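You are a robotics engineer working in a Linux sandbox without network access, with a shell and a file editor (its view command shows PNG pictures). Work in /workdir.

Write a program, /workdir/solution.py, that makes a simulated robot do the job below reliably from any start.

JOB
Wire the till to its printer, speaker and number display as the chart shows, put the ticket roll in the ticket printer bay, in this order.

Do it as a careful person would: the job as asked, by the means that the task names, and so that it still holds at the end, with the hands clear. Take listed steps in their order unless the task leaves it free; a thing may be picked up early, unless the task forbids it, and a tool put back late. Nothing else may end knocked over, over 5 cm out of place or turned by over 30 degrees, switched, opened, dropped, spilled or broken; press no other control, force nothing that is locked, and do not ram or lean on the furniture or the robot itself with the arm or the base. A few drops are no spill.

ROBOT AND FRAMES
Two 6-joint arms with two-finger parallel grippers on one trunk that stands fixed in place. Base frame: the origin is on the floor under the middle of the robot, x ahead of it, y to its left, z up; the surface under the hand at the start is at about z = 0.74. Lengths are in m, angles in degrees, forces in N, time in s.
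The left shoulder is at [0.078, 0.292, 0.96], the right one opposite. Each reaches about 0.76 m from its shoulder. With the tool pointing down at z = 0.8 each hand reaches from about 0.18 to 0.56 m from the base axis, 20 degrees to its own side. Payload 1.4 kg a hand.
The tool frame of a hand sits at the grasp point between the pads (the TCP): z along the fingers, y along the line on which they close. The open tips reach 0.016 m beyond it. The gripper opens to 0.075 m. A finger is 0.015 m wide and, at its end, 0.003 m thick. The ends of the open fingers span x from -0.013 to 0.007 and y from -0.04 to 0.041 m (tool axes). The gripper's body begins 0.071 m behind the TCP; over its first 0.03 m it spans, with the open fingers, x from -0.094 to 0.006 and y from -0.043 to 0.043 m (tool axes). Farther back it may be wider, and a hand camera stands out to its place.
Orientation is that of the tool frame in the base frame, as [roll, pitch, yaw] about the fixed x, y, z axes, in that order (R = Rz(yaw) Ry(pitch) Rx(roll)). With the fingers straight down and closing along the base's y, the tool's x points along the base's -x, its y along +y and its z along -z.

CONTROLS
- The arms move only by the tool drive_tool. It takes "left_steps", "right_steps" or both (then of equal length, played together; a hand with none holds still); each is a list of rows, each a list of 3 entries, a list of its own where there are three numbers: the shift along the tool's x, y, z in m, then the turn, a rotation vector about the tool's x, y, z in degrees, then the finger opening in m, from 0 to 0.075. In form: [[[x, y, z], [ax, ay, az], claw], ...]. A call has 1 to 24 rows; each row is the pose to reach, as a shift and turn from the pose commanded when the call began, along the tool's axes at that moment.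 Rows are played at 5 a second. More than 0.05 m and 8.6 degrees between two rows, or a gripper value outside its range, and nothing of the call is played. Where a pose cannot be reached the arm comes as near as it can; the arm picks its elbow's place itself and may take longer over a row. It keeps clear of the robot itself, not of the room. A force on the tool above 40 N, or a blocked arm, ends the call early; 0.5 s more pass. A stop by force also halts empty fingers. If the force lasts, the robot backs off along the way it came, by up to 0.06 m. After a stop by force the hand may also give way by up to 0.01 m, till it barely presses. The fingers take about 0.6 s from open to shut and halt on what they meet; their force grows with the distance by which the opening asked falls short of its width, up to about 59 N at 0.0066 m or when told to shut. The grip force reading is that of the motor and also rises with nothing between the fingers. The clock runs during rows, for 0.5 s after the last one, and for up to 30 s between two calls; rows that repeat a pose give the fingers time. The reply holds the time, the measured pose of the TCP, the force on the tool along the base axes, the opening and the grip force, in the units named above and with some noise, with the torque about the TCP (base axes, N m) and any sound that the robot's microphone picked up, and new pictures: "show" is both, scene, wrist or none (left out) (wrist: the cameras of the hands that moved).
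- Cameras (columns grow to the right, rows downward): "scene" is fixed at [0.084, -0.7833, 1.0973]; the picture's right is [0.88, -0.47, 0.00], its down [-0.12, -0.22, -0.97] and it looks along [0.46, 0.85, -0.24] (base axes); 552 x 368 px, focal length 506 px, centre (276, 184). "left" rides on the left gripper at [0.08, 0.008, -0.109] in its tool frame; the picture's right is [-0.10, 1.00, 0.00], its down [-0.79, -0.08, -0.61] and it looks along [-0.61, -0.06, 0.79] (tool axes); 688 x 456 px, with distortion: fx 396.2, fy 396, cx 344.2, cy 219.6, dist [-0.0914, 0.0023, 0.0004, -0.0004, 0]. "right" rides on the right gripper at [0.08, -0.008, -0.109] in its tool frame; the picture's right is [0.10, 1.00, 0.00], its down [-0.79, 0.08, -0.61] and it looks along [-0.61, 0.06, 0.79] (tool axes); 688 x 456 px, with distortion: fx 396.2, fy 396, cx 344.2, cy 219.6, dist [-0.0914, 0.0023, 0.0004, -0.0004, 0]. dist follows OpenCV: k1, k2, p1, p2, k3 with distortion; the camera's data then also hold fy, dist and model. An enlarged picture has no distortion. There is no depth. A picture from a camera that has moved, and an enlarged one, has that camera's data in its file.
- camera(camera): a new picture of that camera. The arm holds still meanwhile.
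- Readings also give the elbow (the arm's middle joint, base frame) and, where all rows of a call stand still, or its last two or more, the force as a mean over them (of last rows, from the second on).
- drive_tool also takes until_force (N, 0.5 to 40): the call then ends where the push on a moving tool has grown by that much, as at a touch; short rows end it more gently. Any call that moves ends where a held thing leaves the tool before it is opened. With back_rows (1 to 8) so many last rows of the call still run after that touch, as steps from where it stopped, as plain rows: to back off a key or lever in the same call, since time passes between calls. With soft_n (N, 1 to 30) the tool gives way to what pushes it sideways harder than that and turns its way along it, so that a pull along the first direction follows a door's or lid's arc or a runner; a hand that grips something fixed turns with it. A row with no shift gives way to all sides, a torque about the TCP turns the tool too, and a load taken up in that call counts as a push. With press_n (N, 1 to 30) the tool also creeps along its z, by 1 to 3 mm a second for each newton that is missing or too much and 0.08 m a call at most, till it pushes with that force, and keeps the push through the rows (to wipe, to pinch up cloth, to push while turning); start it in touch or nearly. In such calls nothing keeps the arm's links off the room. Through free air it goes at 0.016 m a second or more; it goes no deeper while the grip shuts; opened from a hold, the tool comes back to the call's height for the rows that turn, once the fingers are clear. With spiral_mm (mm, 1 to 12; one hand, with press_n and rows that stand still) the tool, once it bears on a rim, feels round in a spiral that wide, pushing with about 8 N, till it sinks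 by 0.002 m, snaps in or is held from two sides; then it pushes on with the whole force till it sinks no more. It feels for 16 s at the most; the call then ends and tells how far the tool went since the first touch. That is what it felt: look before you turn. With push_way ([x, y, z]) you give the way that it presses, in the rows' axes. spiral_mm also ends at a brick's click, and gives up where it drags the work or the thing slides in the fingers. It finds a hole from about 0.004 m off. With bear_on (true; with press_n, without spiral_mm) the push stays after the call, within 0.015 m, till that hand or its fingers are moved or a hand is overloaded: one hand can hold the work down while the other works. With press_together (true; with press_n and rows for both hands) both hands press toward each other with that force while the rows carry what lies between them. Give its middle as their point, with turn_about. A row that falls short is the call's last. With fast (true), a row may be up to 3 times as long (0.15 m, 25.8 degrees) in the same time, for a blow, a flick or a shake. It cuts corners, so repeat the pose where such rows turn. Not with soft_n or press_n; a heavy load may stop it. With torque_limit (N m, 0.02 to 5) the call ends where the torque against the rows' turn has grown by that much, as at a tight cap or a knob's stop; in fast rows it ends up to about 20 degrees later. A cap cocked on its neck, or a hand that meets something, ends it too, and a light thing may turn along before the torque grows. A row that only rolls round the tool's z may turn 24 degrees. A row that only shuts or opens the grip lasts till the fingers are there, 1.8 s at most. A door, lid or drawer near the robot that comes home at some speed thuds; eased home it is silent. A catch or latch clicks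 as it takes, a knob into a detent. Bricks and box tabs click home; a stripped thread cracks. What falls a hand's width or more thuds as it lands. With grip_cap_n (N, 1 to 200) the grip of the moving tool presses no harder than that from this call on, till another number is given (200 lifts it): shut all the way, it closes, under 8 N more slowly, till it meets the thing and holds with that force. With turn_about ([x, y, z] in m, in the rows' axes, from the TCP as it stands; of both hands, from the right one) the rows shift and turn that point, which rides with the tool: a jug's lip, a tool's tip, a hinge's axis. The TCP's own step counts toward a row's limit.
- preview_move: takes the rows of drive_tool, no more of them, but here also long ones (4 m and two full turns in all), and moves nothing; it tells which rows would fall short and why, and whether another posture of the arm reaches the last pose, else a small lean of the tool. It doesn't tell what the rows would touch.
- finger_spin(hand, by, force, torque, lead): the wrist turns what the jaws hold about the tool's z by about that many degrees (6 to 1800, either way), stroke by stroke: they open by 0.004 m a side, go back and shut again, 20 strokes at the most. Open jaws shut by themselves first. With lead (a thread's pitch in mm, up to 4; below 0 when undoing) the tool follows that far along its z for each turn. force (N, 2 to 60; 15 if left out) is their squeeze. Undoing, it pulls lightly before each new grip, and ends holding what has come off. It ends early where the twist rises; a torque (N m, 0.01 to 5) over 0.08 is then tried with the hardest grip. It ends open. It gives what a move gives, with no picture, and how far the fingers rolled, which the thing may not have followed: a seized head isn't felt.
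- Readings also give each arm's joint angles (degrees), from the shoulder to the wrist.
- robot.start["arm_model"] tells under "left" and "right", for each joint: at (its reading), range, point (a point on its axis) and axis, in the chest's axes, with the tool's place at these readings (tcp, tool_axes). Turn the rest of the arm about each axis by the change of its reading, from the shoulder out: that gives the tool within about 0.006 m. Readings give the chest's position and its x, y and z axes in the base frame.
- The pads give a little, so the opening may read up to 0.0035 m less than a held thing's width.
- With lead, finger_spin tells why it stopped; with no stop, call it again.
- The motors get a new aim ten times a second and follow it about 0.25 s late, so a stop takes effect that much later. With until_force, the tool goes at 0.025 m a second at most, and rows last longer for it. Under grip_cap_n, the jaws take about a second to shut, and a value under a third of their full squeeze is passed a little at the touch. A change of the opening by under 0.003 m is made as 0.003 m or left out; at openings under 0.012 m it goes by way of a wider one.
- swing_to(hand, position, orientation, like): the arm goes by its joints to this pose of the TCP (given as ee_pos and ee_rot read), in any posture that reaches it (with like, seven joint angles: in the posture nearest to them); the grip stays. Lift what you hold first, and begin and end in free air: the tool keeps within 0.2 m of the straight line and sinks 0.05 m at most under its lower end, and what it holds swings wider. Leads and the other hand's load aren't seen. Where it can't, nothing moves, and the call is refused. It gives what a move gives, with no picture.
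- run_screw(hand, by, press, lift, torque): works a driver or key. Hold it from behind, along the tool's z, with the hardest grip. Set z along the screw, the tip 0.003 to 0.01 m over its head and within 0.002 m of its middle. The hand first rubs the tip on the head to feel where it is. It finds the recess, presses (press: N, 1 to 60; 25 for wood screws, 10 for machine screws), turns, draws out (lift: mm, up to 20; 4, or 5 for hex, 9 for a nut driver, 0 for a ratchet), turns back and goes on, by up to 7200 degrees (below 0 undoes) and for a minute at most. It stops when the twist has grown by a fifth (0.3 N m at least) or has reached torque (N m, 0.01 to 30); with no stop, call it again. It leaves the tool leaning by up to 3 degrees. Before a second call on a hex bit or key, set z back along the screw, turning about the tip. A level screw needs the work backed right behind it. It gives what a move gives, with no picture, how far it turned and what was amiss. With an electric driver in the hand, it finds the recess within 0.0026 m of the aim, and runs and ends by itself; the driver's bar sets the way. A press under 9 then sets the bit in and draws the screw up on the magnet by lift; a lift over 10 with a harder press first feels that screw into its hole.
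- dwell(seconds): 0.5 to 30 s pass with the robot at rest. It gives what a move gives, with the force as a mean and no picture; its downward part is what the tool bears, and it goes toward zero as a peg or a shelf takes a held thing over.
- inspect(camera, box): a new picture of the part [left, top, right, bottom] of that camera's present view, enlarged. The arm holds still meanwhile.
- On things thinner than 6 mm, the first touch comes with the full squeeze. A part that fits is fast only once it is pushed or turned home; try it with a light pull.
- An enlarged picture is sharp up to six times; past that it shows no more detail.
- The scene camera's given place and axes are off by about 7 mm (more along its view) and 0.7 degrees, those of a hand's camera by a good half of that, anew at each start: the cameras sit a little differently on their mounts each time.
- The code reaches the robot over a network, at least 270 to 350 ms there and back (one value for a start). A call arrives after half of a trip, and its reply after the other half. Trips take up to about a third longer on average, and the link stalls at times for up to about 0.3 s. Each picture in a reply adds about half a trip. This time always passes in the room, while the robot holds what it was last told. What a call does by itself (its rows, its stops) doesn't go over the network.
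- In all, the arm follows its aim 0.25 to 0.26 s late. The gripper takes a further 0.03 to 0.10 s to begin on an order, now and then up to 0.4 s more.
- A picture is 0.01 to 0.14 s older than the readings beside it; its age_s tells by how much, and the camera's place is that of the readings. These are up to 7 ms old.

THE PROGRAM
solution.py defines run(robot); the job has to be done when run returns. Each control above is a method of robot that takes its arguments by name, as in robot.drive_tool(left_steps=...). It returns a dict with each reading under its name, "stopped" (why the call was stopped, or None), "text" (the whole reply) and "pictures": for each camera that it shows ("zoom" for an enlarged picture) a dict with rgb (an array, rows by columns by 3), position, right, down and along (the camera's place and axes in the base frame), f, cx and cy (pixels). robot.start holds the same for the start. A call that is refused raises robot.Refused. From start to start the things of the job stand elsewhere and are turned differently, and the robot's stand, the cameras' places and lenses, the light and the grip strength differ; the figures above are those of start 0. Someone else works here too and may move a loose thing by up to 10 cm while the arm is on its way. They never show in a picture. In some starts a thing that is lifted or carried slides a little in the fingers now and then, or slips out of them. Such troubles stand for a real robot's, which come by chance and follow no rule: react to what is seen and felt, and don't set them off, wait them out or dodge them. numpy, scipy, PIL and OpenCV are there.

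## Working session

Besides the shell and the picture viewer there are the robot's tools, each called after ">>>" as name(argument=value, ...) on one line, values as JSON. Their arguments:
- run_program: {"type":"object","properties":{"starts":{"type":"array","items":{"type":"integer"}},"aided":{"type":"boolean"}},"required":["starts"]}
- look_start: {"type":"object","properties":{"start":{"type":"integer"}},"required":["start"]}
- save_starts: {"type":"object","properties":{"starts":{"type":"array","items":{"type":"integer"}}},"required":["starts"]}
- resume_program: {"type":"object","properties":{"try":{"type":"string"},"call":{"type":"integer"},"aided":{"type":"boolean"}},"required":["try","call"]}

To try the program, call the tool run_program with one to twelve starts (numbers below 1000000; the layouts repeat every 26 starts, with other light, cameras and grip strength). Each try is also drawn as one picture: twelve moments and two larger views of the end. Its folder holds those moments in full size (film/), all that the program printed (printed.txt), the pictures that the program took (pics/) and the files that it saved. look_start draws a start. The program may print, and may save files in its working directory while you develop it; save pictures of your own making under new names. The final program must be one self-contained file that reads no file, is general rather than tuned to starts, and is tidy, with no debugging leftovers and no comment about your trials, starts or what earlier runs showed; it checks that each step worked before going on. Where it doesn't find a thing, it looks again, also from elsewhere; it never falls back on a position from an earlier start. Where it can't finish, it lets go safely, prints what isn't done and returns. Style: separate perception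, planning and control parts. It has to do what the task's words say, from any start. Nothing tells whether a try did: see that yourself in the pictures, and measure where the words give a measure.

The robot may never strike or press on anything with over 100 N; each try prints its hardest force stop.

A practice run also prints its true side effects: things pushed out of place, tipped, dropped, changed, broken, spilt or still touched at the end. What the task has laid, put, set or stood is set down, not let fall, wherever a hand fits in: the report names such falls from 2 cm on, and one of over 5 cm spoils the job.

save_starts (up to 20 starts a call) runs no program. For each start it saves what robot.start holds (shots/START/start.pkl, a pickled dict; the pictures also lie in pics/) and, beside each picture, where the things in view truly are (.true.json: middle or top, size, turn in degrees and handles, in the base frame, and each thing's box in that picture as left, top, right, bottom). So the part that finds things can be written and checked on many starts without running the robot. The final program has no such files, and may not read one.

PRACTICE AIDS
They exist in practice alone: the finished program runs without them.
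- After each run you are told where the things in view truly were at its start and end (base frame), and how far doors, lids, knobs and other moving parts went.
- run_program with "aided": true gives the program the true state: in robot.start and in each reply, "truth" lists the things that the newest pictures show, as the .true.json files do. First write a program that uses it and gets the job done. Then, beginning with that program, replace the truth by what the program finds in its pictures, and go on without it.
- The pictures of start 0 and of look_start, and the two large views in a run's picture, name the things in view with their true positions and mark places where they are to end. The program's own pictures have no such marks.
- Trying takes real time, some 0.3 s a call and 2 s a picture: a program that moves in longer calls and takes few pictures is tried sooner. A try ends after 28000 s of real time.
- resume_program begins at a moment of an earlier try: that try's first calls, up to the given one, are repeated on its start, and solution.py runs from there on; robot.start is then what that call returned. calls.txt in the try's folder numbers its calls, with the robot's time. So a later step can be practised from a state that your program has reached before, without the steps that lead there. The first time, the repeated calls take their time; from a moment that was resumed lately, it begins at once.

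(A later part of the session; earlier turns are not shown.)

```bash
cd /workdir; cat src/10_base.py src/20_models.py src/25_plugs.py
```

```text
"""Wires a till to its printer, speaker and number display, then loads the ticket roll.

Parts: models of the things, geometry and kinematics, perception, planning, control, the job.
Lengths are in metres and angles in radians unless a name or comment says otherwise.
"""
import itertools
from dataclasses import dataclass, field
from functools import lru_cache

import cv2
import numpy as np
from scipy import ndimage
from scipy.optimize import least_squares
from scipy.spatial.transform import Rotation

MM = 0.001
DEG = np.pi / 180
TABLE_Z = 0.74
UP = np.array([0.0, 0.0, 1.0])
HANDS = ("left", "right")


# ======================================================================================
# Geometry and kinematics
# ======================================================================================

def turn(vector):
    """Rotation matrix of a rotation vector."""
    return cv2.Rodrigues(np.asarray(vector, float))[0]


def turn_vector(matrix):
    return Rotation.from_matrix(matrix).as_rotvec()


def frame(axes=None, origin=(0, 0, 0)):
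    pose = np.eye(4)
    if axes is not None:
        pose[:3, :3] = axes
    pose[:3, 3] = origin
    return pose


def inverse(pose):
    return frame(pose[:3, :3].T, -pose[:3, :3].T @ pose[:3, 3])


def carry(pose, points):
    """Points given in a frame, expressed in that frame's parent."""
    return np.asarray(points, float) @ pose[:3, :3].T + pose[:3, 3]


def nudged(pose, step):
    """The pose shifted by step[:3] and turned by step[3:], both in its own axes."""
    return pose @ frame(turn(step[3:]), step[:3])


def shifted(pose, shift):
    return frame(pose[:3, :3], pose[:3, 3] + shift)


def gap(start, end):
    """The step that nudges start onto end."""
    between = inverse(start) @ end
    return np.r_[between[:3, 3], turn_vector(between[:3, :3])]


def level_frame(x, y, heading, z=TABLE_Z):
    return frame(turn(UP * heading), (x, y, z))


def heading_of(pose):
    return np.arctan2(pose[1, 0], pose[0, 0])


def wrapped(angle):
    return (angle + np.pi) % (2 * np.pi) - np.pi


def unit(vector):
    return vector / np.linalg.norm(vector, axis=-1, keepdims=True)


def tool_axes(heading, tilt):
    """Fingers down and closing across the heading, then tilted so that they point along it."""
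    return turn(UP * heading) @ turn([0, -tilt, 0]) @ np.diag([-1.0, 1.0, -1.0])


def jacobian(function, x, step=1e-6):
    """Value and numerical derivative of a vector function."""
    value = function(x)
    return value, np.stack([(function(x + e) - value) / step for e in np.eye(len(x)) * step], axis=1)


class Kinematics:
    """The six moving joints of one arm, in the base frame."""

    def __init__(self, start, hand):
        model = start["arm_model"][hand]
        self.moving = [i for i, (low, high) in enumerate(model["range"]) if high > low]
        chest = np.array(start["chest position"])
        self.home = np.radians(model["at"])[self.moving]
        self.limits = np.radians(model["range"])[self.moving]
        self.points = np.array(model["point"])[self.moving] + chest
        self.axes = unit(np.array(model["axis"])[self.moving])
        axes = Rotation.from_matrix(np.array(model["tool_axes"]).T).as_matrix()
        self.tool = frame(axes, np.array(model["tcp"]) + chest)

    def chain(self, joints):
        """Tool pose, and each joint's point and axis."""
        pose, points, axes = np.eye(4), [], []
        for point, axis, angle in zip(self.points, self.axes, joints - self.home):
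            points.append(carry(pose, point))
            axes.append(pose[:3, :3] @ axis)
            rotation = turn(axis * angle)
            pose = pose @ frame(rotation, point - rotation @ point)
        return pose @ self.tool, np.array(points), np.array(axes)

    def motion(self, joints):
        """Tool pose, and the tool's step (in its own axes) for each radian of each joint."""
        pose, points, axes = self.chain(joints)
        rotation = pose[:3, :3]
        return pose, np.hstack([np.cross(axes, pose[:3, 3] - points) @ rotation, axes @ rotation]).T

    def solve(self, goal, joints=None):
        """Joint angles that reach the pose, or None."""
        joints = self.home.copy() if joints is None else joints.copy()
        weight = np.array([1, 1, 1, 0.2, 0.2, 0.2])
        for _ in range(40):
            pose, motion = self.motion(joints)
            error, motion = gap(pose, goal) * weight, motion * weight[:, None]
            if np.linalg.norm(error) < 0.03 * MM:
                return joints
            step = np.linalg.solve(motion.T @ motion + 1e-4 * np.eye(6), motion.T @ error)
            joints = np.clip(joints + step / max(1, np.abs(step).max() / 0.4), *self.limits.T)
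        return None

    def room(self, joints):
        """Angle left to the nearest joint stop."""
        return min((joints - self.limits[:, 0]).min(), (self.limits[:, 1] - joints).min())


# ======================================================================================
# Models of the things
# ======================================================================================

# Bold capitals of the printed labels, 100 units high: advance, then outline and holes as x y pairs.
GLYPHS = {
    "A": (105, "4 0 40 100 65 100 101 0 80 0 72 26 33 26 25 0", "38 41 66 41 52 85"),
    "D": (105, "10 0 10 100 47 100 69 97 85 87 96 70 99 50 96 31 86 14 71 4 52 0",
          "31 16 50 16 65 20 75 33 78 50 75 67 65 79 47 84 31 84"),
    "E": (97, "10 0 10 100 88 100 88 84 31 84 31 59 84 59 84 43 31 43 31 16 91 16 91 0"),
    "I": (40.4, "10 0 10 100 31 100 31 0"),
    "K": (105, "10 0 10 100 31 100 31 55 76 100 100 100 58 58 104 0 79 0 43 46 31 36 31 0"),
    "L": (88.8, "10 0 10 100 31 100 31 16 84 16 84 0"),
    "N": (105, "10 0 10 100 34 100 77 24 77 100 95 100 95 0 71 0 28 76 28 0"),
    "P": (97, "10 0 10 100 55 100 72 97 84 89 91 77 92 66 88 53 79 42 68 37 55 35 31 35 31 0",
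          "31 51 53 51 65 55 71 67 66 79 52 84 31 84"),
    "R": (105, "10 0 10 100 60 100 76 98 88 92 96 81 97 70 95 58 87 48 75 42 102 0 78 0 55 38 31 38 31 0",
          "31 54 58 54 71 58 76 69 71 80 58 84 31 84"),
    "S": (97, "4 26 24 29 29 20 38 15 49 14 64 17 71 27 67 36 55 41 30 47 16 55 9 64 8 75 12 88 24 98 48 101 "
              "70 98 82 90 89 75 68 73 62 83 48 87 33 84 28 74 33 66 47 61 71 55 85 46 91 30 87 13 74 2 48 -1 "
              "25 1 11 11"),
    "T": (88.8, "34 0 34 84 2 84 2 100 87 100 87 84 55 84 55 0"),
    "Y": (83.6, "25 0 25 41 -11 100 11 100 35 58 60 100 82 100 46 41 46 0"),
    "8": (80.8, "40 101 24 99 12 91 7 76 11 61 24 52 10 45 4 28 8 12 21 2 40 -2 60 2 73 12 77 28 71 45 57 52 "
                "70 61 74 76 69 91 57 99",
          "40 45 51 41 56 29 52 17 40 13 29 17 25 29 30 41", "40 87 50 83 53 73 50 63 40 59 31 63 28 73 31 83"),
}


def box_outline(u, v, width, height):
    return np.array([(-1, -1), (-1, 1), (1, 1), (1, -1)]) * (width / 2, height / 2) + (u, v)


def disc_outline(u, v, diameter, corners=32):
    angles = np.arange(corners) * 2 * np.pi / corners
    return np.c_[np.cos(angles), np.sin(angles)] * diameter / 2 + (u, v)


def lettering(word, u, v, width, height):
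    """The outlines of each letter of a word whose middle is at (u, v)."""
    letters, pen = [], 0
    for letter in word:
        advance, *outlines = GLYPHS[letter]
        letters.append([np.array(o.split(), float).reshape(-1, 2) + (pen, 0) for o in outlines])
        pen += advance
    left, right = letters[0][0][:, 0].min(), letters[-1][0][:, 0].max()
    scale = (width / (right - left), height / 100)
    return [[(o - ((left + right) / 2, 50)) * scale + (u, v) for o in letter] for letter in letters]


@dataclass(eq=False)
class Face:
    """What is printed on the side of a device that carries its sockets.

    Places are in mm: u to the right of the face's middle, v above the table. The device's frame
    stands at u = v = 0, with x pointing into the device.
    """
    paint: float
    ink: float
    shapes: list = field(default_factory=list)
    marks: list = field(default_factory=list)
    letters: list = field(default_factory=list)
    landmarks: list = field(default_factory=list)
    sockets: dict = field(default_factory=dict)

    def add(self, outlines, shade, margin=None):
        """Prints a shape; with a margin, it also becomes a mark to measure by."""
        self.shapes.append((outlines, shade))
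        if margin is not None:
            corners = np.vstack(outlines)
            self.marks.append((*(corners.min(0) - margin), *(corners.max(0) + margin)))

    def add_socket(self, name, u, label):
        """Prints a socket and its label, given as (offset, width, height)."""
        size, (offset, width, height) = SOCKET_SIZES[name], label
        outline = box_outline if len(size) == 2 else disc_outline
        self.add([outline(u, SOCKET_V, *np.add(size, 2 * SOCKET_RIM))], 150, margin=0.8)
        self.add([outline(u, SOCKET_V, *size)], 30)
        self.sockets[name] = self.marks[-1]
        for letter in lettering(name.upper(), u + offset, LABEL_V, width, height):
            self.add(letter, self.ink, margin=1.4)
            self.letters.append(self.marks.pop())
        self.landmarks.append((u - width / 2 - 3, SOCKET_V - 8, u + width / 2 + 3, LABEL_V + 7))


SOCKET_SIZES = {"printer": (12.6, 9.2), "speaker": (4.4,), "display": (6.4,)}
SOCKET_RIM, SOCKET_PROUD, SOCKET_V, LABEL_V = 0.8, 0.3, 45.0, 65.7


def make_faces():
    till, printer, speaker, display = Face(180, 35), Face(50, 240), Face(160, 35), Face(48, 230)
    till.add_socket("printer", -90, label=(0.0, 53.0, 8.6))
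    till.add_socket("display", 20, label=(0.0, 53.5, 8.9))
    till.add_socket("speaker", 100, label=(-0.25, 54.35, 7.9))
    for vents in np.split(np.linspace(-126.4, 127.3, 36), 12):
        till.add([box_outline(u, 15.55, 2.4, 17) for u in vents], 50, margin=2.2)
    printer.add_socket("printer", 0, label=(0.2, 53.8, 8.6))
    speaker.add_socket("speaker", 0, label=(-0.05, 54.25, 7.9))
    for columns in np.split(np.linspace(-27, 27, 8), 4):
        for rows in np.split(84 + 7.48 * np.arange(6), 3):
            speaker.add([disc_outline(u, v, 3.7) for u in columns for v in rows], 35, margin=1.8)
    display.add_socket("display", 0, label=(0.2, 53.5, 8.9))
    display.add([box_outline(0, 113, 88, 58)], 22)
    for digit in lettering("88", -0.15, 112.65, 61.6, 39.5):
        display.add(digit, 100, margin=1.5)
    return {"till": till, "printer": printer, "speaker": speaker, "display": display}


FACES = make_faces()
DEVICES = tuple(FACES)


def face_points(uv, proud=0.0):
    """Places on a face, in mm, as points in the device's frame."""
    uv = np.asarray(uv, float)
    return np.stack([np.full(uv.shape[:-1], -proud), -uv[..., 0], uv[..., 1]], axis=-1) * MM


# Boxes (near x, far x, right y, left y, bottom z, top z) in each device's frame.
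SOLIDS = {
    "till": [(0, 0.32, -0.145, 0.145, 0, 0.083), (0.014, 0.14, -0.125, 0.125, 0.083, 0.137),
             (0.16, 0.30, -0.13, 0.13, 0.083, 0.095)],
    "printer": [(0, 0.115, -0.0525, 0.0525, 0, 0.105)],
    "speaker": [(0, 0.07, -0.0425, 0.0425, 0, 0.139)],
    "display": [(0, 0.04, -0.0525, 0.0525, 0, 0.149)],
}
# How far to the left of the till each device roughly stands; this only guides the search for it.
ROW = {"till": 0.0, "printer": 0.255, "speaker": -0.235, "display": -0.37}

OPEN = 0.075
CAMERA_AT = np.array([0.08, 0.0, -0.109])
# Sections through the end of a finger: z, front x, back x, thickness.
FINGER_END = ((0.016, -0.004, 0.005, 0.0028), (0.004, -0.0145, 0.0052, 0.0052), (-0.006, -0.023, 0.0055, 0.007))
# A finger seen from the side (x, z), and boxes round the gripper, the wrist and the camera.
FINGER_PROFILE = ((0.0055, -0.071), (0.0055, -0.02), (0.005, 0.016), (-0.004, 0.016), (-0.032, -0.017),
                  (-0.05, -0.038), (-0.068, -0.046), (-0.094, -0.05), (-0.094, -0.071))
HAND_BLOCKS = ((-0.094, 0.006, -0.043, 0.043, -0.101, -0.071), (-0.1, 0.01, -0.045, 0.045, -0.135, -0.101),
               (-0.125, 0.0, -0.045, 0.045, -0.2, -0.135), (0.068, 0.091, -0.02, 0.02, -0.124, -0.101))


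def finger_end(side, opening):
    """Corners of the end of the finger on the +y (side 1) or -y (side -1) side, in the tool frame."""
    return np.array([(x, side * (opening / 2 + y), z) for z, front, back, thickness in FINGER_END
                     for x in (front, back) for y in (0, thickness)])


def past_fingers(points, eye, opening, margin):
    """Which points the eye sees clear of nearly shut fingers; all in the tool frame."""
    x, y, z = np.moveaxis(np.linspace(points, eye, 60), 2, 0)
    front = np.interp(-z, *np.array([(-z, x) for x, z in FINGER_PROFILE[3:8]]).T)
    within = (np.abs(y) > opening / 2 - margin) & (x > front - margin) & (x < 0.0055 + margin) & (z < 0.016 + margin)
    return ~within.any(axis=0)


def box_corners(box):
    return np.array(list(itertools.product(box[:2], box[2:4], box[4:])), float)


def box_distance(points, box):
    """Distance of points from a box; negative inside it."""
    beyond = np.maximum(np.array(box[::2]) - points, points - np.array(box[1::2]))
    return np.linalg.norm(np.maximum(beyond, 0), axis=-1) + np.minimum(beyond.max(axis=-1), 0)


# The direction, in the tool frame, in which the camera sees past the fingertips.
FREE_SIGHT = np.array([-np.sin(19 * DEG), 0.0, np.cos(19 * DEG)])
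ROLL_RADIUS, ROLL_WIDTH = 0.029, 0.044
# The roll with its holder, in the roll's frame: y along its axis, z up.
ROLL_BOX = (-0.031, 0.031, -0.026, 0.026, -0.033, 0.03)


@dataclass(frozen=True)
class Lead:
    """A lead and the shape of its two plugs.

    A plug's frame sits in the middle of the front of its body: x along the tip, z up as it lies.
    """
    colour: str
    device: str
    width: float
    length: float
    tip: float
    height: float = 12 * MM
    rounding: float = 3.0 * MM
    boot: float = 10 * MM
    boot_radii: tuple = (4.0 * MM, 2.8 * MM)

    @property
    def middle(self):
        return np.array([-self.length / 2, 0, 0])

    @property
    def point(self):
        return np.array([self.tip, 0, 0])

    @property
    def box(self):
        return -self.length - self.boot, self.tip, -self.width / 2, self.width / 2, -self.height / 2, self.height / 2


LEADS = (Lead("blue", "printer", 16 * MM, 28 * MM, 13 * MM),
         Lead("green", "speaker", 12 * MM, 28 * MM, 14 * MM),
         Lead("red", "display", 12 * MM, 28 * MM, 10 * MM))


@dataclass(frozen=True)
class Port:
    """The socket of a device that a lead goes into."""
    device: str
    lead: Lead

    def __str__(self):
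        return f"the {self.lead.colour} lead into the {self.device}"
```

```bash
cd /workdir; cat src/30_camera.py src/40_world.py
```

```text
# ======================================================================================
# Perception: pictures, and the printed marks on the devices
# ======================================================================================

class Picture:
    """One picture, with the camera's pose as read and as best known (x right, y down, z ahead)."""

    def __init__(self, data):
        axes = Rotation.from_matrix(np.c_[data["right"], data["down"], data["along"]]).as_matrix()
        self.read_pose = self.pose = frame(axes, data["position"])
        self.focal = np.array([data["f"], data.get("fy", data["f"])])
        self.centre = np.array([data["cx"], data["cy"]]) - PIXEL_SHIFT
        self.lens = np.array(data.get("dist", np.zeros(5)), float)
        self.rgb = np.asarray(data["rgb"], np.float32)
        self.size = np.array(self.rgb.shape[1::-1])
        self.grey = self.rgb[..., :2].min(axis=2)

    def distorted(self, flat):
        k1, k2, p1, p2, k3 = self.lens[:5]
        x, y = flat[..., 0], flat[..., 1]
        r2 = np.minimum(x * x + y * y, 2.5)
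        radial = 1 + r2 * (k1 + r2 * (k2 + r2 * k3))
        return np.stack([x * radial + 2 * p1 * x * y + p2 * (r2 + 2 * x * x),
                         y * radial + 2 * p2 * x * y + p1 * (r2 + 2 * y * y)], axis=-1)

    def pixels(self, points, pose=None):
        local = carry(inverse(self.pose if pose is None else pose), points)
        return self.distorted(local[..., :2] / np.maximum(local[..., 2:], 1e-3)) * self.focal + self.centre

    def rays(self, pixels):
        seen = (np.asarray(pixels, float) - self.centre) / self.focal
        flat = seen.copy()
        for _ in range(8):
            flat += seen - self.distorted(flat)
        return unit(np.concatenate([flat, np.ones_like(flat[..., :1])], axis=-1)) @ self.pose[:3, :3].T

    def on_level(self, pixels, z):
        """Where the pixels' rays meet the level plane at height z."""
        rays, eye = self.rays(pixels), self.pose[:3, 3]
        return eye + rays * (z - eye[2]) / np.minimum(rays[..., 2:], -1e-3)

    def holds(self, pixels, margin=1):
        return np.all((pixels >= margin) & (pixels <= self.size - 1 - margin), axis=-1)

    def sample(self, image, pixels, interpolation=cv2.INTER_LINEAR):
        return cv2.remap(image, pixels.astype(np.float32), None, interpolation, borderMode=cv2.BORDER_REPLICATE)


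PIXEL_SHIFT = 0.5
PRINT_STEP = 0.1


@lru_cache(maxsize=None)
def printed(device, area):
    """An area (left, bottom, right, top; mm) of a device's face, drawn from its model."""
    left, bottom, right, top = area
    step = PRINT_STEP / 2
    image = np.full((round((top - bottom) / step), round((right - left) / step)), FACES[device].paint, np.uint8)
    for outlines, shade in FACES[device].shapes:
        corners = [np.round((((o - (left, top)) * (1, -1)) / step - 0.5) * 16).astype(np.int32) for o in outlines]
        cv2.fillPoly(image, corners, shade, shift=4)
    return cv2.resize(image, None, fx=0.5, fy=0.5, interpolation=cv2.INTER_AREA).astype(np.float32)


def peak(scores):
    """Sub-pixel place (column, row) and height of the highest score, or None at the border."""
    row, column = np.unravel_index(scores.argmax(), scores.shape)
    if not (0 < row < scores.shape[0] - 1 and 0 < column < scores.shape[1] - 1):
        return None
    lines = scores[row, column - 1:column + 2], scores[row - 1:row + 2, column]
    fine = [0.5 * (a - c) / min(a - 2 * b + c, -1e-9) for a, b, c in lines]
    return np.add((column, row), fine), scores[row, column]


def match_area(picture, device, pose, area, reach, least_scale=1.0):
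    """Seeks an area of a face within reach (mm) of where it is expected.

    Gives its middle in the device's frame, the pixel that shows it and the correlation, or None.
    """
    middle, size = np.add(area[:2], area[2:]) / 2, np.subtract(area[2:], area[:2])
    proud = SOCKET_PROUD if area in FACES[device].sockets.values() else 0.0
    probe = carry(pose, face_points(middle + np.array([(0, 0), (1, 0), (0, 1)])))
    sight = unit(probe[0] - picture.pose[:3, 3])
    pixels = picture.pixels(probe)
    scale = np.linalg.norm(pixels[1:] - pixels[0], axis=1)
    if (sight @ pose[:3, 0] < 0.25 or sight @ picture.pose[:3, 2] < 0.6 or scale.min() < least_scale
            or not picture.holds(pixels[0], margin=-reach * scale.min())):
        return None
    count = np.maximum(np.round(size * np.minimum(scale * (1.0 if reach > 4 else 2.0), 8)), 4).astype(int)
    step = size / count
    pad = np.ceil(reach / step).astype(int) + 1
    grid = np.stack(np.meshgrid(*[np.arange(n + 2 * p) - (n - 1) / 2 - p for n, p in zip(count, pad)]), axis=-1)
    where = picture.pixels(carry(pose, face_points(middle + grid * step * (1, -1), proud)))
    is_digit = device == "display" and area[1] > 80
    seen = picture.sample(picture.rgb[..., 0].copy() if is_digit else picture.grey, where, cv2.INTER_CUBIC)
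    blur = 0.6 / scale / PRINT_STEP
    model = cv2.GaussianBlur(printed(device, area), (0, 0), blur[0], sigmaY=blur[1])
    model = cv2.resize(model, tuple(count.tolist()), interpolation=cv2.INTER_AREA)
    found = peak(cv2.matchTemplate(seen, model, cv2.TM_CCOEFF_NORMED))
    if found is None:
        return None
    place = middle + (found[0] - pad) * step * (1, -1)
    if not picture.holds(picture.pixels(carry(pose, face_points(box_outline(*place, *size * 0.9)))), 0).all():
        return None
    return face_points(middle, proud), picture.pixels(carry(pose, face_points(place, proud))), found[1]


def match_glimpse(picture, device, pose, window, reach):
    """Tells which part of a face a picture shows in a window where that part is expected.

    Gives the point of the device at the window's middle, its pixel and the correlation, or None.
    """
    middle, size = np.add(window[:2], window[2:]) / 2, np.subtract(window[2:], window[:2])
    grid = np.stack(np.meshgrid(*[np.arange(n) - (n - 1) / 2 for n in np.round(size / PRINT_STEP)]), axis=-1)
    where = picture.pixels(carry(pose, face_points(middle + grid * PRINT_STEP * (1, -1))))
    if not picture.holds(where).all():
        return None
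    area = (*np.floor(middle - size / 2 - reach).tolist(), *np.ceil(middle + size / 2 + reach).tolist())
    pixel_size = size[0] / np.linalg.norm(where[0, 0] - where[0, -1])
    model = cv2.GaussianBlur(printed(device, area), (0, 0), 0.7 * pixel_size / PRINT_STEP)
    found = peak(cv2.matchTemplate(model, picture.sample(picture.grey, where, cv2.INTER_CUBIC), cv2.TM_CCOEFF_NORMED))
    if found is None:
        return None
    place = (area[0], area[3]) + (found[0] + np.array(where.shape[1::-1]) / 2) * PRINT_STEP * (1, -1)
    return face_points(place), picture.pixels(carry(pose, face_points(middle))), found[1]


def match_fingertip(picture, tool, side, opening, reach):
    """Seeks a finger's end against a lighter ground; gives its tip in the tool frame and its pixel."""
    corners = finger_end(side, opening)
    outline = picture.pixels(carry(tool, corners))
    tip = corners[:4].mean(axis=0)
    expected = picture.pixels(carry(tool, tip))
    scale = picture.focal[0] * MM / np.linalg.norm(tip - CAMERA_AT)
    low, size = np.round(expected - np.array([8, 4]) * scale), np.round(np.array([16, 13]) * scale).astype(int)
    model = np.ones(size[::-1] * 4, np.float32)
    hull = cv2.convexHull(np.round((((outline - low) + 0.5) * 4 - 0.5) * 16).astype(np.int32))
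    cv2.fillConvexPoly(model, hull, 0.0, shift=4)
    model = cv2.GaussianBlur(cv2.resize(model, tuple(size.tolist()), interpolation=cv2.INTER_AREA), (0, 0), 0.7)
    pad = int(reach * scale)
    grid = np.stack(np.meshgrid(*[np.arange(-pad, n + pad) for n in size]), axis=-1) + low
    found = peak(cv2.matchTemplate(picture.sample(picture.rgb.max(axis=2), grid), model, cv2.TM_CCOEFF_NORMED))
    if found is None or found[1] < 0.88:
        return None
    return tip, expected + found[0] - pad


def yellowness(picture):
    rgb = cv2.GaussianBlur(picture.rgb, (0, 0), 1.5) + 1
    cast = np.median(rgb / rgb.mean(axis=2, keepdims=True), axis=(0, 1))
    rgb = rgb / cast
    brightness = rgb.max(axis=2)
    return (rgb[..., :2].min(axis=2) - rgb[..., 2]) / (brightness + 10), brightness / np.median(brightness)


def find_row(pictures):
    """Rough pose of the row of devices: where the cream, yellow and black boxes fit the colours best."""
    maps = []
    for picture in pictures:
        yellow, bright = yellowness(picture)
        cream, gold, dark = (yellow > 0.13) & (yellow < 0.47), yellow >= 0.47, (bright < 0.62) & (yellow < 0.13)
        grey = ~(cream | gold | dark)
        black = 0.5 * dark - 0.7 * grey
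        looks = {"till": 1.0 * cream - grey, "speaker": 2.0 * gold - grey, "printer": black, "display": black}
        maps.append({d: cv2.GaussianBlur(m.astype(np.float32), (0, 0), 3) for d, m in looks.items()})
    inner = {}
    for device, boxes in SOLIDS.items():
        box = np.add(boxes[0], np.tile([0.012, -0.012], 3))
        counts = (4, 4, 2) if device == "till" else (2, 2, 3)
        lines = [np.linspace(box[2 * i], box[2 * i + 1], n) for i, n in enumerate(counts)]
        inner[device] = np.array(list(itertools.product(*lines))) + (0, ROW[device], 0)

    def best(xs, ys, headings):
        places = np.array([(x, y, 0) for x in xs for y in ys])
        results = []
        for heading in headings:
            score = np.zeros(len(places))
            for (picture, looks), device in itertools.product(zip(pictures, maps), DEVICES):
                points = places[:, None] + carry(level_frame(0, 0, heading), inner[device])
                pixels = picture.pixels(points)
                seen = picture.holds(pixels) & ((points - picture.pose[:3, 3]) @ picture.pose[:3, 2] > 0.05)
                score += (picture.sample(looks[device], pixels) * seen).sum(axis=1)
            results.append((score.max(), *places[score.argmax(), :2], heading))
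        return max(results)

    _, x, y, heading = best(np.arange(0.2, 0.8, 0.025), np.arange(-0.6, 0.6, 0.025), np.arange(-72, 73, 8) * DEG)
    near = np.linspace(-1, 1, 9)
    score, x, y, heading = best(x + 0.03 * near, y + 0.03 * near, heading + 10 * DEG * near)
    return level_frame(x, y, heading), score


class Bearings:
    """One hand's estimate of where the devices stand, and of how it and its camera differ from their readings.

    An iterated Kalman filter over the devices' places, the joints' steady offsets, their play, which
    changes as the arm moves, and the error of the camera's mount. An offset of the first joint only
    turns all that this hand sees and does alike, so it is left at zero.
    """
    SPREADS = {"offset": np.array([0.01, 1.5, 1.5, 3.5, 1.5, 1.5]) * DEG,
               "play": np.array([0.28, 0.15, 0.15, 0.25, 0.25, 0.35]) * DEG,
               "mount": np.array([7 * MM, 5 * MM, 8 * MM, 0.5 * DEG, 0.5 * DEG, 0.5 * DEG]),
               **{device: np.array([0.03, 0.04, 8 * DEG]) for device in DEVICES}}

    def __init__(self, kinematics, row):
        self.kinematics = kinematics
        ends = np.cumsum([len(s) for s in self.SPREADS.values()])
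        self.part = {name: np.arange(end - len(s), end) for (name, s), end in zip(self.SPREADS.items(), ends)}
        self.state = np.zeros(ends[-1])
        self.covariance = np.diag(np.concatenate(list(self.SPREADS.values())) ** 2)
        self.joints = self.read = self.slip = None
        self.found = set()
        self.fingers_seen = False
        for device in DEVICES:
            self.expect(device, row @ frame(None, (0, ROW[device], 0)))

    def expect(self, device, pose):
        """Forgets what is known of a device, but for a rough place."""
        self.state[self.part[device]] = (*pose[:2, 3], heading_of(pose))
        self.blend(device, 0.0, self.SPREADS[device])
        self.found.discard(device)

    def learn_from(self, other):
        for device in other.found - self.found:
            self.expect(device, other.device(device))

    def blend(self, name, keep, spread):
        """Keeps a share of what is known about a part of the state and adds fresh uncertainty."""
        part, keep = self.part[name], np.broadcast_to(keep, len(spread))
        self.covariance[part] *= keep[:, None]
        self.covariance[:, part] *= keep
        self.covariance[part, part] += np.square(spread)

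    def note_reading(self, read, joints):
        if self.joints is not None:
            keep = np.exp(-np.abs(joints - self.joints) / (0.5 * DEG))
            self.state[self.part["play"]] *= keep
            self.blend("play", keep, self.SPREADS["play"] * np.sqrt(1 - keep ** 2))
        self.read, self.joints = read, joints
        self.slip = read @ inverse(self.kinematics.chain(joints)[0])

    def device(self, name, state=None):
        return level_frame(*(self.state if state is None else state)[self.part[name]])

    def socket(self, port):
        """Frame at the mouth of a socket, x pointing into it."""
        area = FACES[port.device].sockets[port.lead.device]
        return self.device(port.device) @ frame(None, face_points(np.add(area[:2], area[2:]) / 2, SOCKET_PROUD))

    def clearance(self, points):
        """Distance of each point from the nearest device; negative inside one."""
        distances = []
        for device, boxes in SOLIDS.items():
            local = carry(inverse(self.device(device)), points)
            distances += [box_distance(local, box) for box in boxes]
        return np.min(distances, axis=0)

    def hides(self, eye, point):
        return self.clearance(np.linspace(eye, point, 60)).min() < 0

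    def joint_errors(self, state=None):
        state = self.state if state is None else state
        return state[self.part["offset"]] + state[self.part["play"]]

    def tool(self, state=None):
        """Where the hand truly is."""
        return self.slip @ self.kinematics.chain(self.joints + self.joint_errors(state))[0]

    def mounted(self, on_tool, state=None):
        """Where a camera truly is that is said to sit thus on the tool."""
        state = self.state if state is None else state
        pivot = frame(None, CAMERA_AT)
        return self.tool(state) @ nudged(pivot, state[self.part["mount"]]) @ inverse(pivot) @ on_tool

    def camera(self, picture, state=None):
        return self.mounted(inverse(self.read) @ picture.read_pose, state)

    def solve(self, picture, sightings, noise, start):
        """The state and covariance that best explain sightings (owner, point, pixel), and who agrees."""
        owners = np.array([s[0] for s in sightings])
        points, pixels = (np.array([s[i] for s in sightings]) for i in (1, 2))
        noise = np.where(owners == "tool", 2 * noise, noise)[:, None]
        active = np.concatenate([part for name, part in self.part.items() if name not in DEVICES or name in owners])
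        state = start.copy()

        def misfit(values):
            trial = state.copy()
            trial[active] = values
            placed = np.empty_like(points)
            for owner in set(owners):
                pose = self.tool(trial) if owner == "tool" else self.device(owner, trial)
                placed[owners == owner] = carry(pose, points[owners == owner])
            return ((picture.pixels(placed, self.camera(picture, trial)) - pixels) / noise).ravel()

        prior = np.linalg.inv(self.covariance)
        for tolerance in (100, 30, 10, 4, 2.5, 2.5):
            error, slope = jacobian(misfit, state[active])
            distance = np.linalg.norm(error.reshape(-1, 2), axis=1)
            weight = np.repeat(1 / (1 + (distance / tolerance) ** 2) ** 2, 2)
            information, pull = prior.copy(), prior @ (state - self.state)
            information[np.ix_(active, active)] += slope.T @ (slope * weight[:, None])
            pull[active] += slope.T @ (weight * error)
            state -= np.linalg.solve(information, pull)
        return state, np.linalg.inv(information), distance < 4

    def doubts(self, picture):
        """For each device, how far it may be from where this camera expects it."""
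        def places(state):
            view = inverse(self.camera(picture, state))
            return np.concatenate([carry(view @ self.device(d, state), (0, 0, SOCKET_V * MM)) for d in DEVICES])

        slopes = np.split(jacobian(places, self.state)[1], len(DEVICES))
        return {d: np.sqrt(np.linalg.eigvalsh(s @ self.covariance @ s.T)[-1]) for d, s in zip(DEVICES, slopes)}

    def search(self, picture, device):
        """Sightings of a device's labels, sought widely and at several distances."""
        best = []
        for depth, twist in itertools.product(np.arange(-0.06, 0.061, 0.02), (-8 * DEG, 0, 8 * DEG)):
            pose = nudged(self.device(device), (depth, 0, 0, 0, 0, twist))
            found = [match_area(picture, device, pose, area, 60, 0.6) for area in FACES[device].landmarks]
            found = [f for f in found if f and f[2] > 0.66]
            best = max(best, found, key=lambda group: sum(f[2] - 0.5 for f in group))
        return [(device, *f[:2]) for f in best]

    def sightings(self, picture, state, device, areas, reach, least_score, least_scale):
        pose = self.device(device, state)
        matches = [match_area(picture, device, pose, area, reach, least_scale) for area in areas]
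        return [(device, *match[:2]) for match in matches if match and match[2] > least_score]

    def fingertips(self, picture, opening):
        if opening < OPEN - 0.5 * MM or not picture.lens.any():
            return []
        tips = [match_fingertip(picture, self.tool(), side, OPEN, 3 if self.fingers_seen else 16) for side in (-1, 1)]
        return [("tool", *tip) for tip in tips] if all(tips) else []

    def observe(self, picture, opening):
        """Takes in a picture of the hand's camera and sets its pose. Gives the marks that it confirmed."""
        self.blend("till", 1.0, np.array([0.3 * MM, 0.3 * MM, 0.05 * DEG]))
        state = self.state
        picture.pose = self.camera(picture)
        noise = 0.25 if picture.lens.any() else 0.4
        tips, doubts, rough = self.fingertips(picture, opening), self.doubts(picture), []
        for device, face in FACES.items():
            if doubts[device] < 6 * MM:
                rough += self.sightings(picture, state, device, face.landmarks, 16, 0.66, 0.6)
            elif picture.lens.any():
                rough += self.search(picture, device)
        sure = {device for device in DEVICES if doubts[device] < 2 * MM}
        if rough:
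            state = self.solve(picture, tips + rough, 1.5 * picture.focal[0] / 400, state)[0]
        for reach, slack in ((3.4, 3), (1.6, 1)):
            picture.pose, seen = self.camera(picture, state), list(tips)
            for device in sure | {s[0] for s in rough}:
                letters = self.sightings(picture, state, device, FACES[device].letters, reach, 0.8, 1.1)
                if len(letters) >= 5 or device in sure:
                    seen += letters + self.sightings(picture, state, device, FACES[device].marks, reach, 0.8, 1.1)
            if not seen:
                picture.pose = self.camera(picture)
                return []
            state, covariance, agree = self.solve(picture, seen, noise * slack, state)
        self.state, self.covariance = state, (covariance + covariance.T) / 2
        picture.pose = self.camera(picture)
        seen = [s for s, ok in zip(seen, agree) if ok]
        self.fingers_seen |= sum(s[0] == "tool" for s in seen) == 2
        self.found |= {device for device in DEVICES if sum(s[0] == device for s in seen) >= 5}
        return [s for s in seen if s[0] != "tool"]

    def glimpse(self, picture, port, opening, reach):
        """Takes in what shows of a socket's label between the shut fingers. Tells whether it was made out."""
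        device, pose, to_tool = port.device, self.device(port.device), inverse(self.tool())
        area = FACES[device].sockets[port.lead.device]
        places = (area[0] + area[2]) / 2 + np.arange(-20, 20, 0.5)
        rows = LABEL_V - 7, LABEL_V + 6.5
        free = [past_fingers(carry(to_tool @ pose, face_points(np.c_[places, np.full(len(places), v)])),
                             carry(to_tool, picture.pose[:3, 3]), opening, 0.7 * MM) for v in rows]
        places = places[free[0] & free[1]]
        if len(places) < 10:
            return False
        match = match_glimpse(picture, device, pose, (places[0], rows[0], places[-1], rows[1]), reach)
        if match is None or match[2] < 0.85:
            return False
        self.state, self.covariance, _ = self.solve(picture, [(device, *match[:2])], 0.5, self.state)
        picture.pose = self.camera(picture)
        picture.marks.append((device, *match[:2]))
        return True
```

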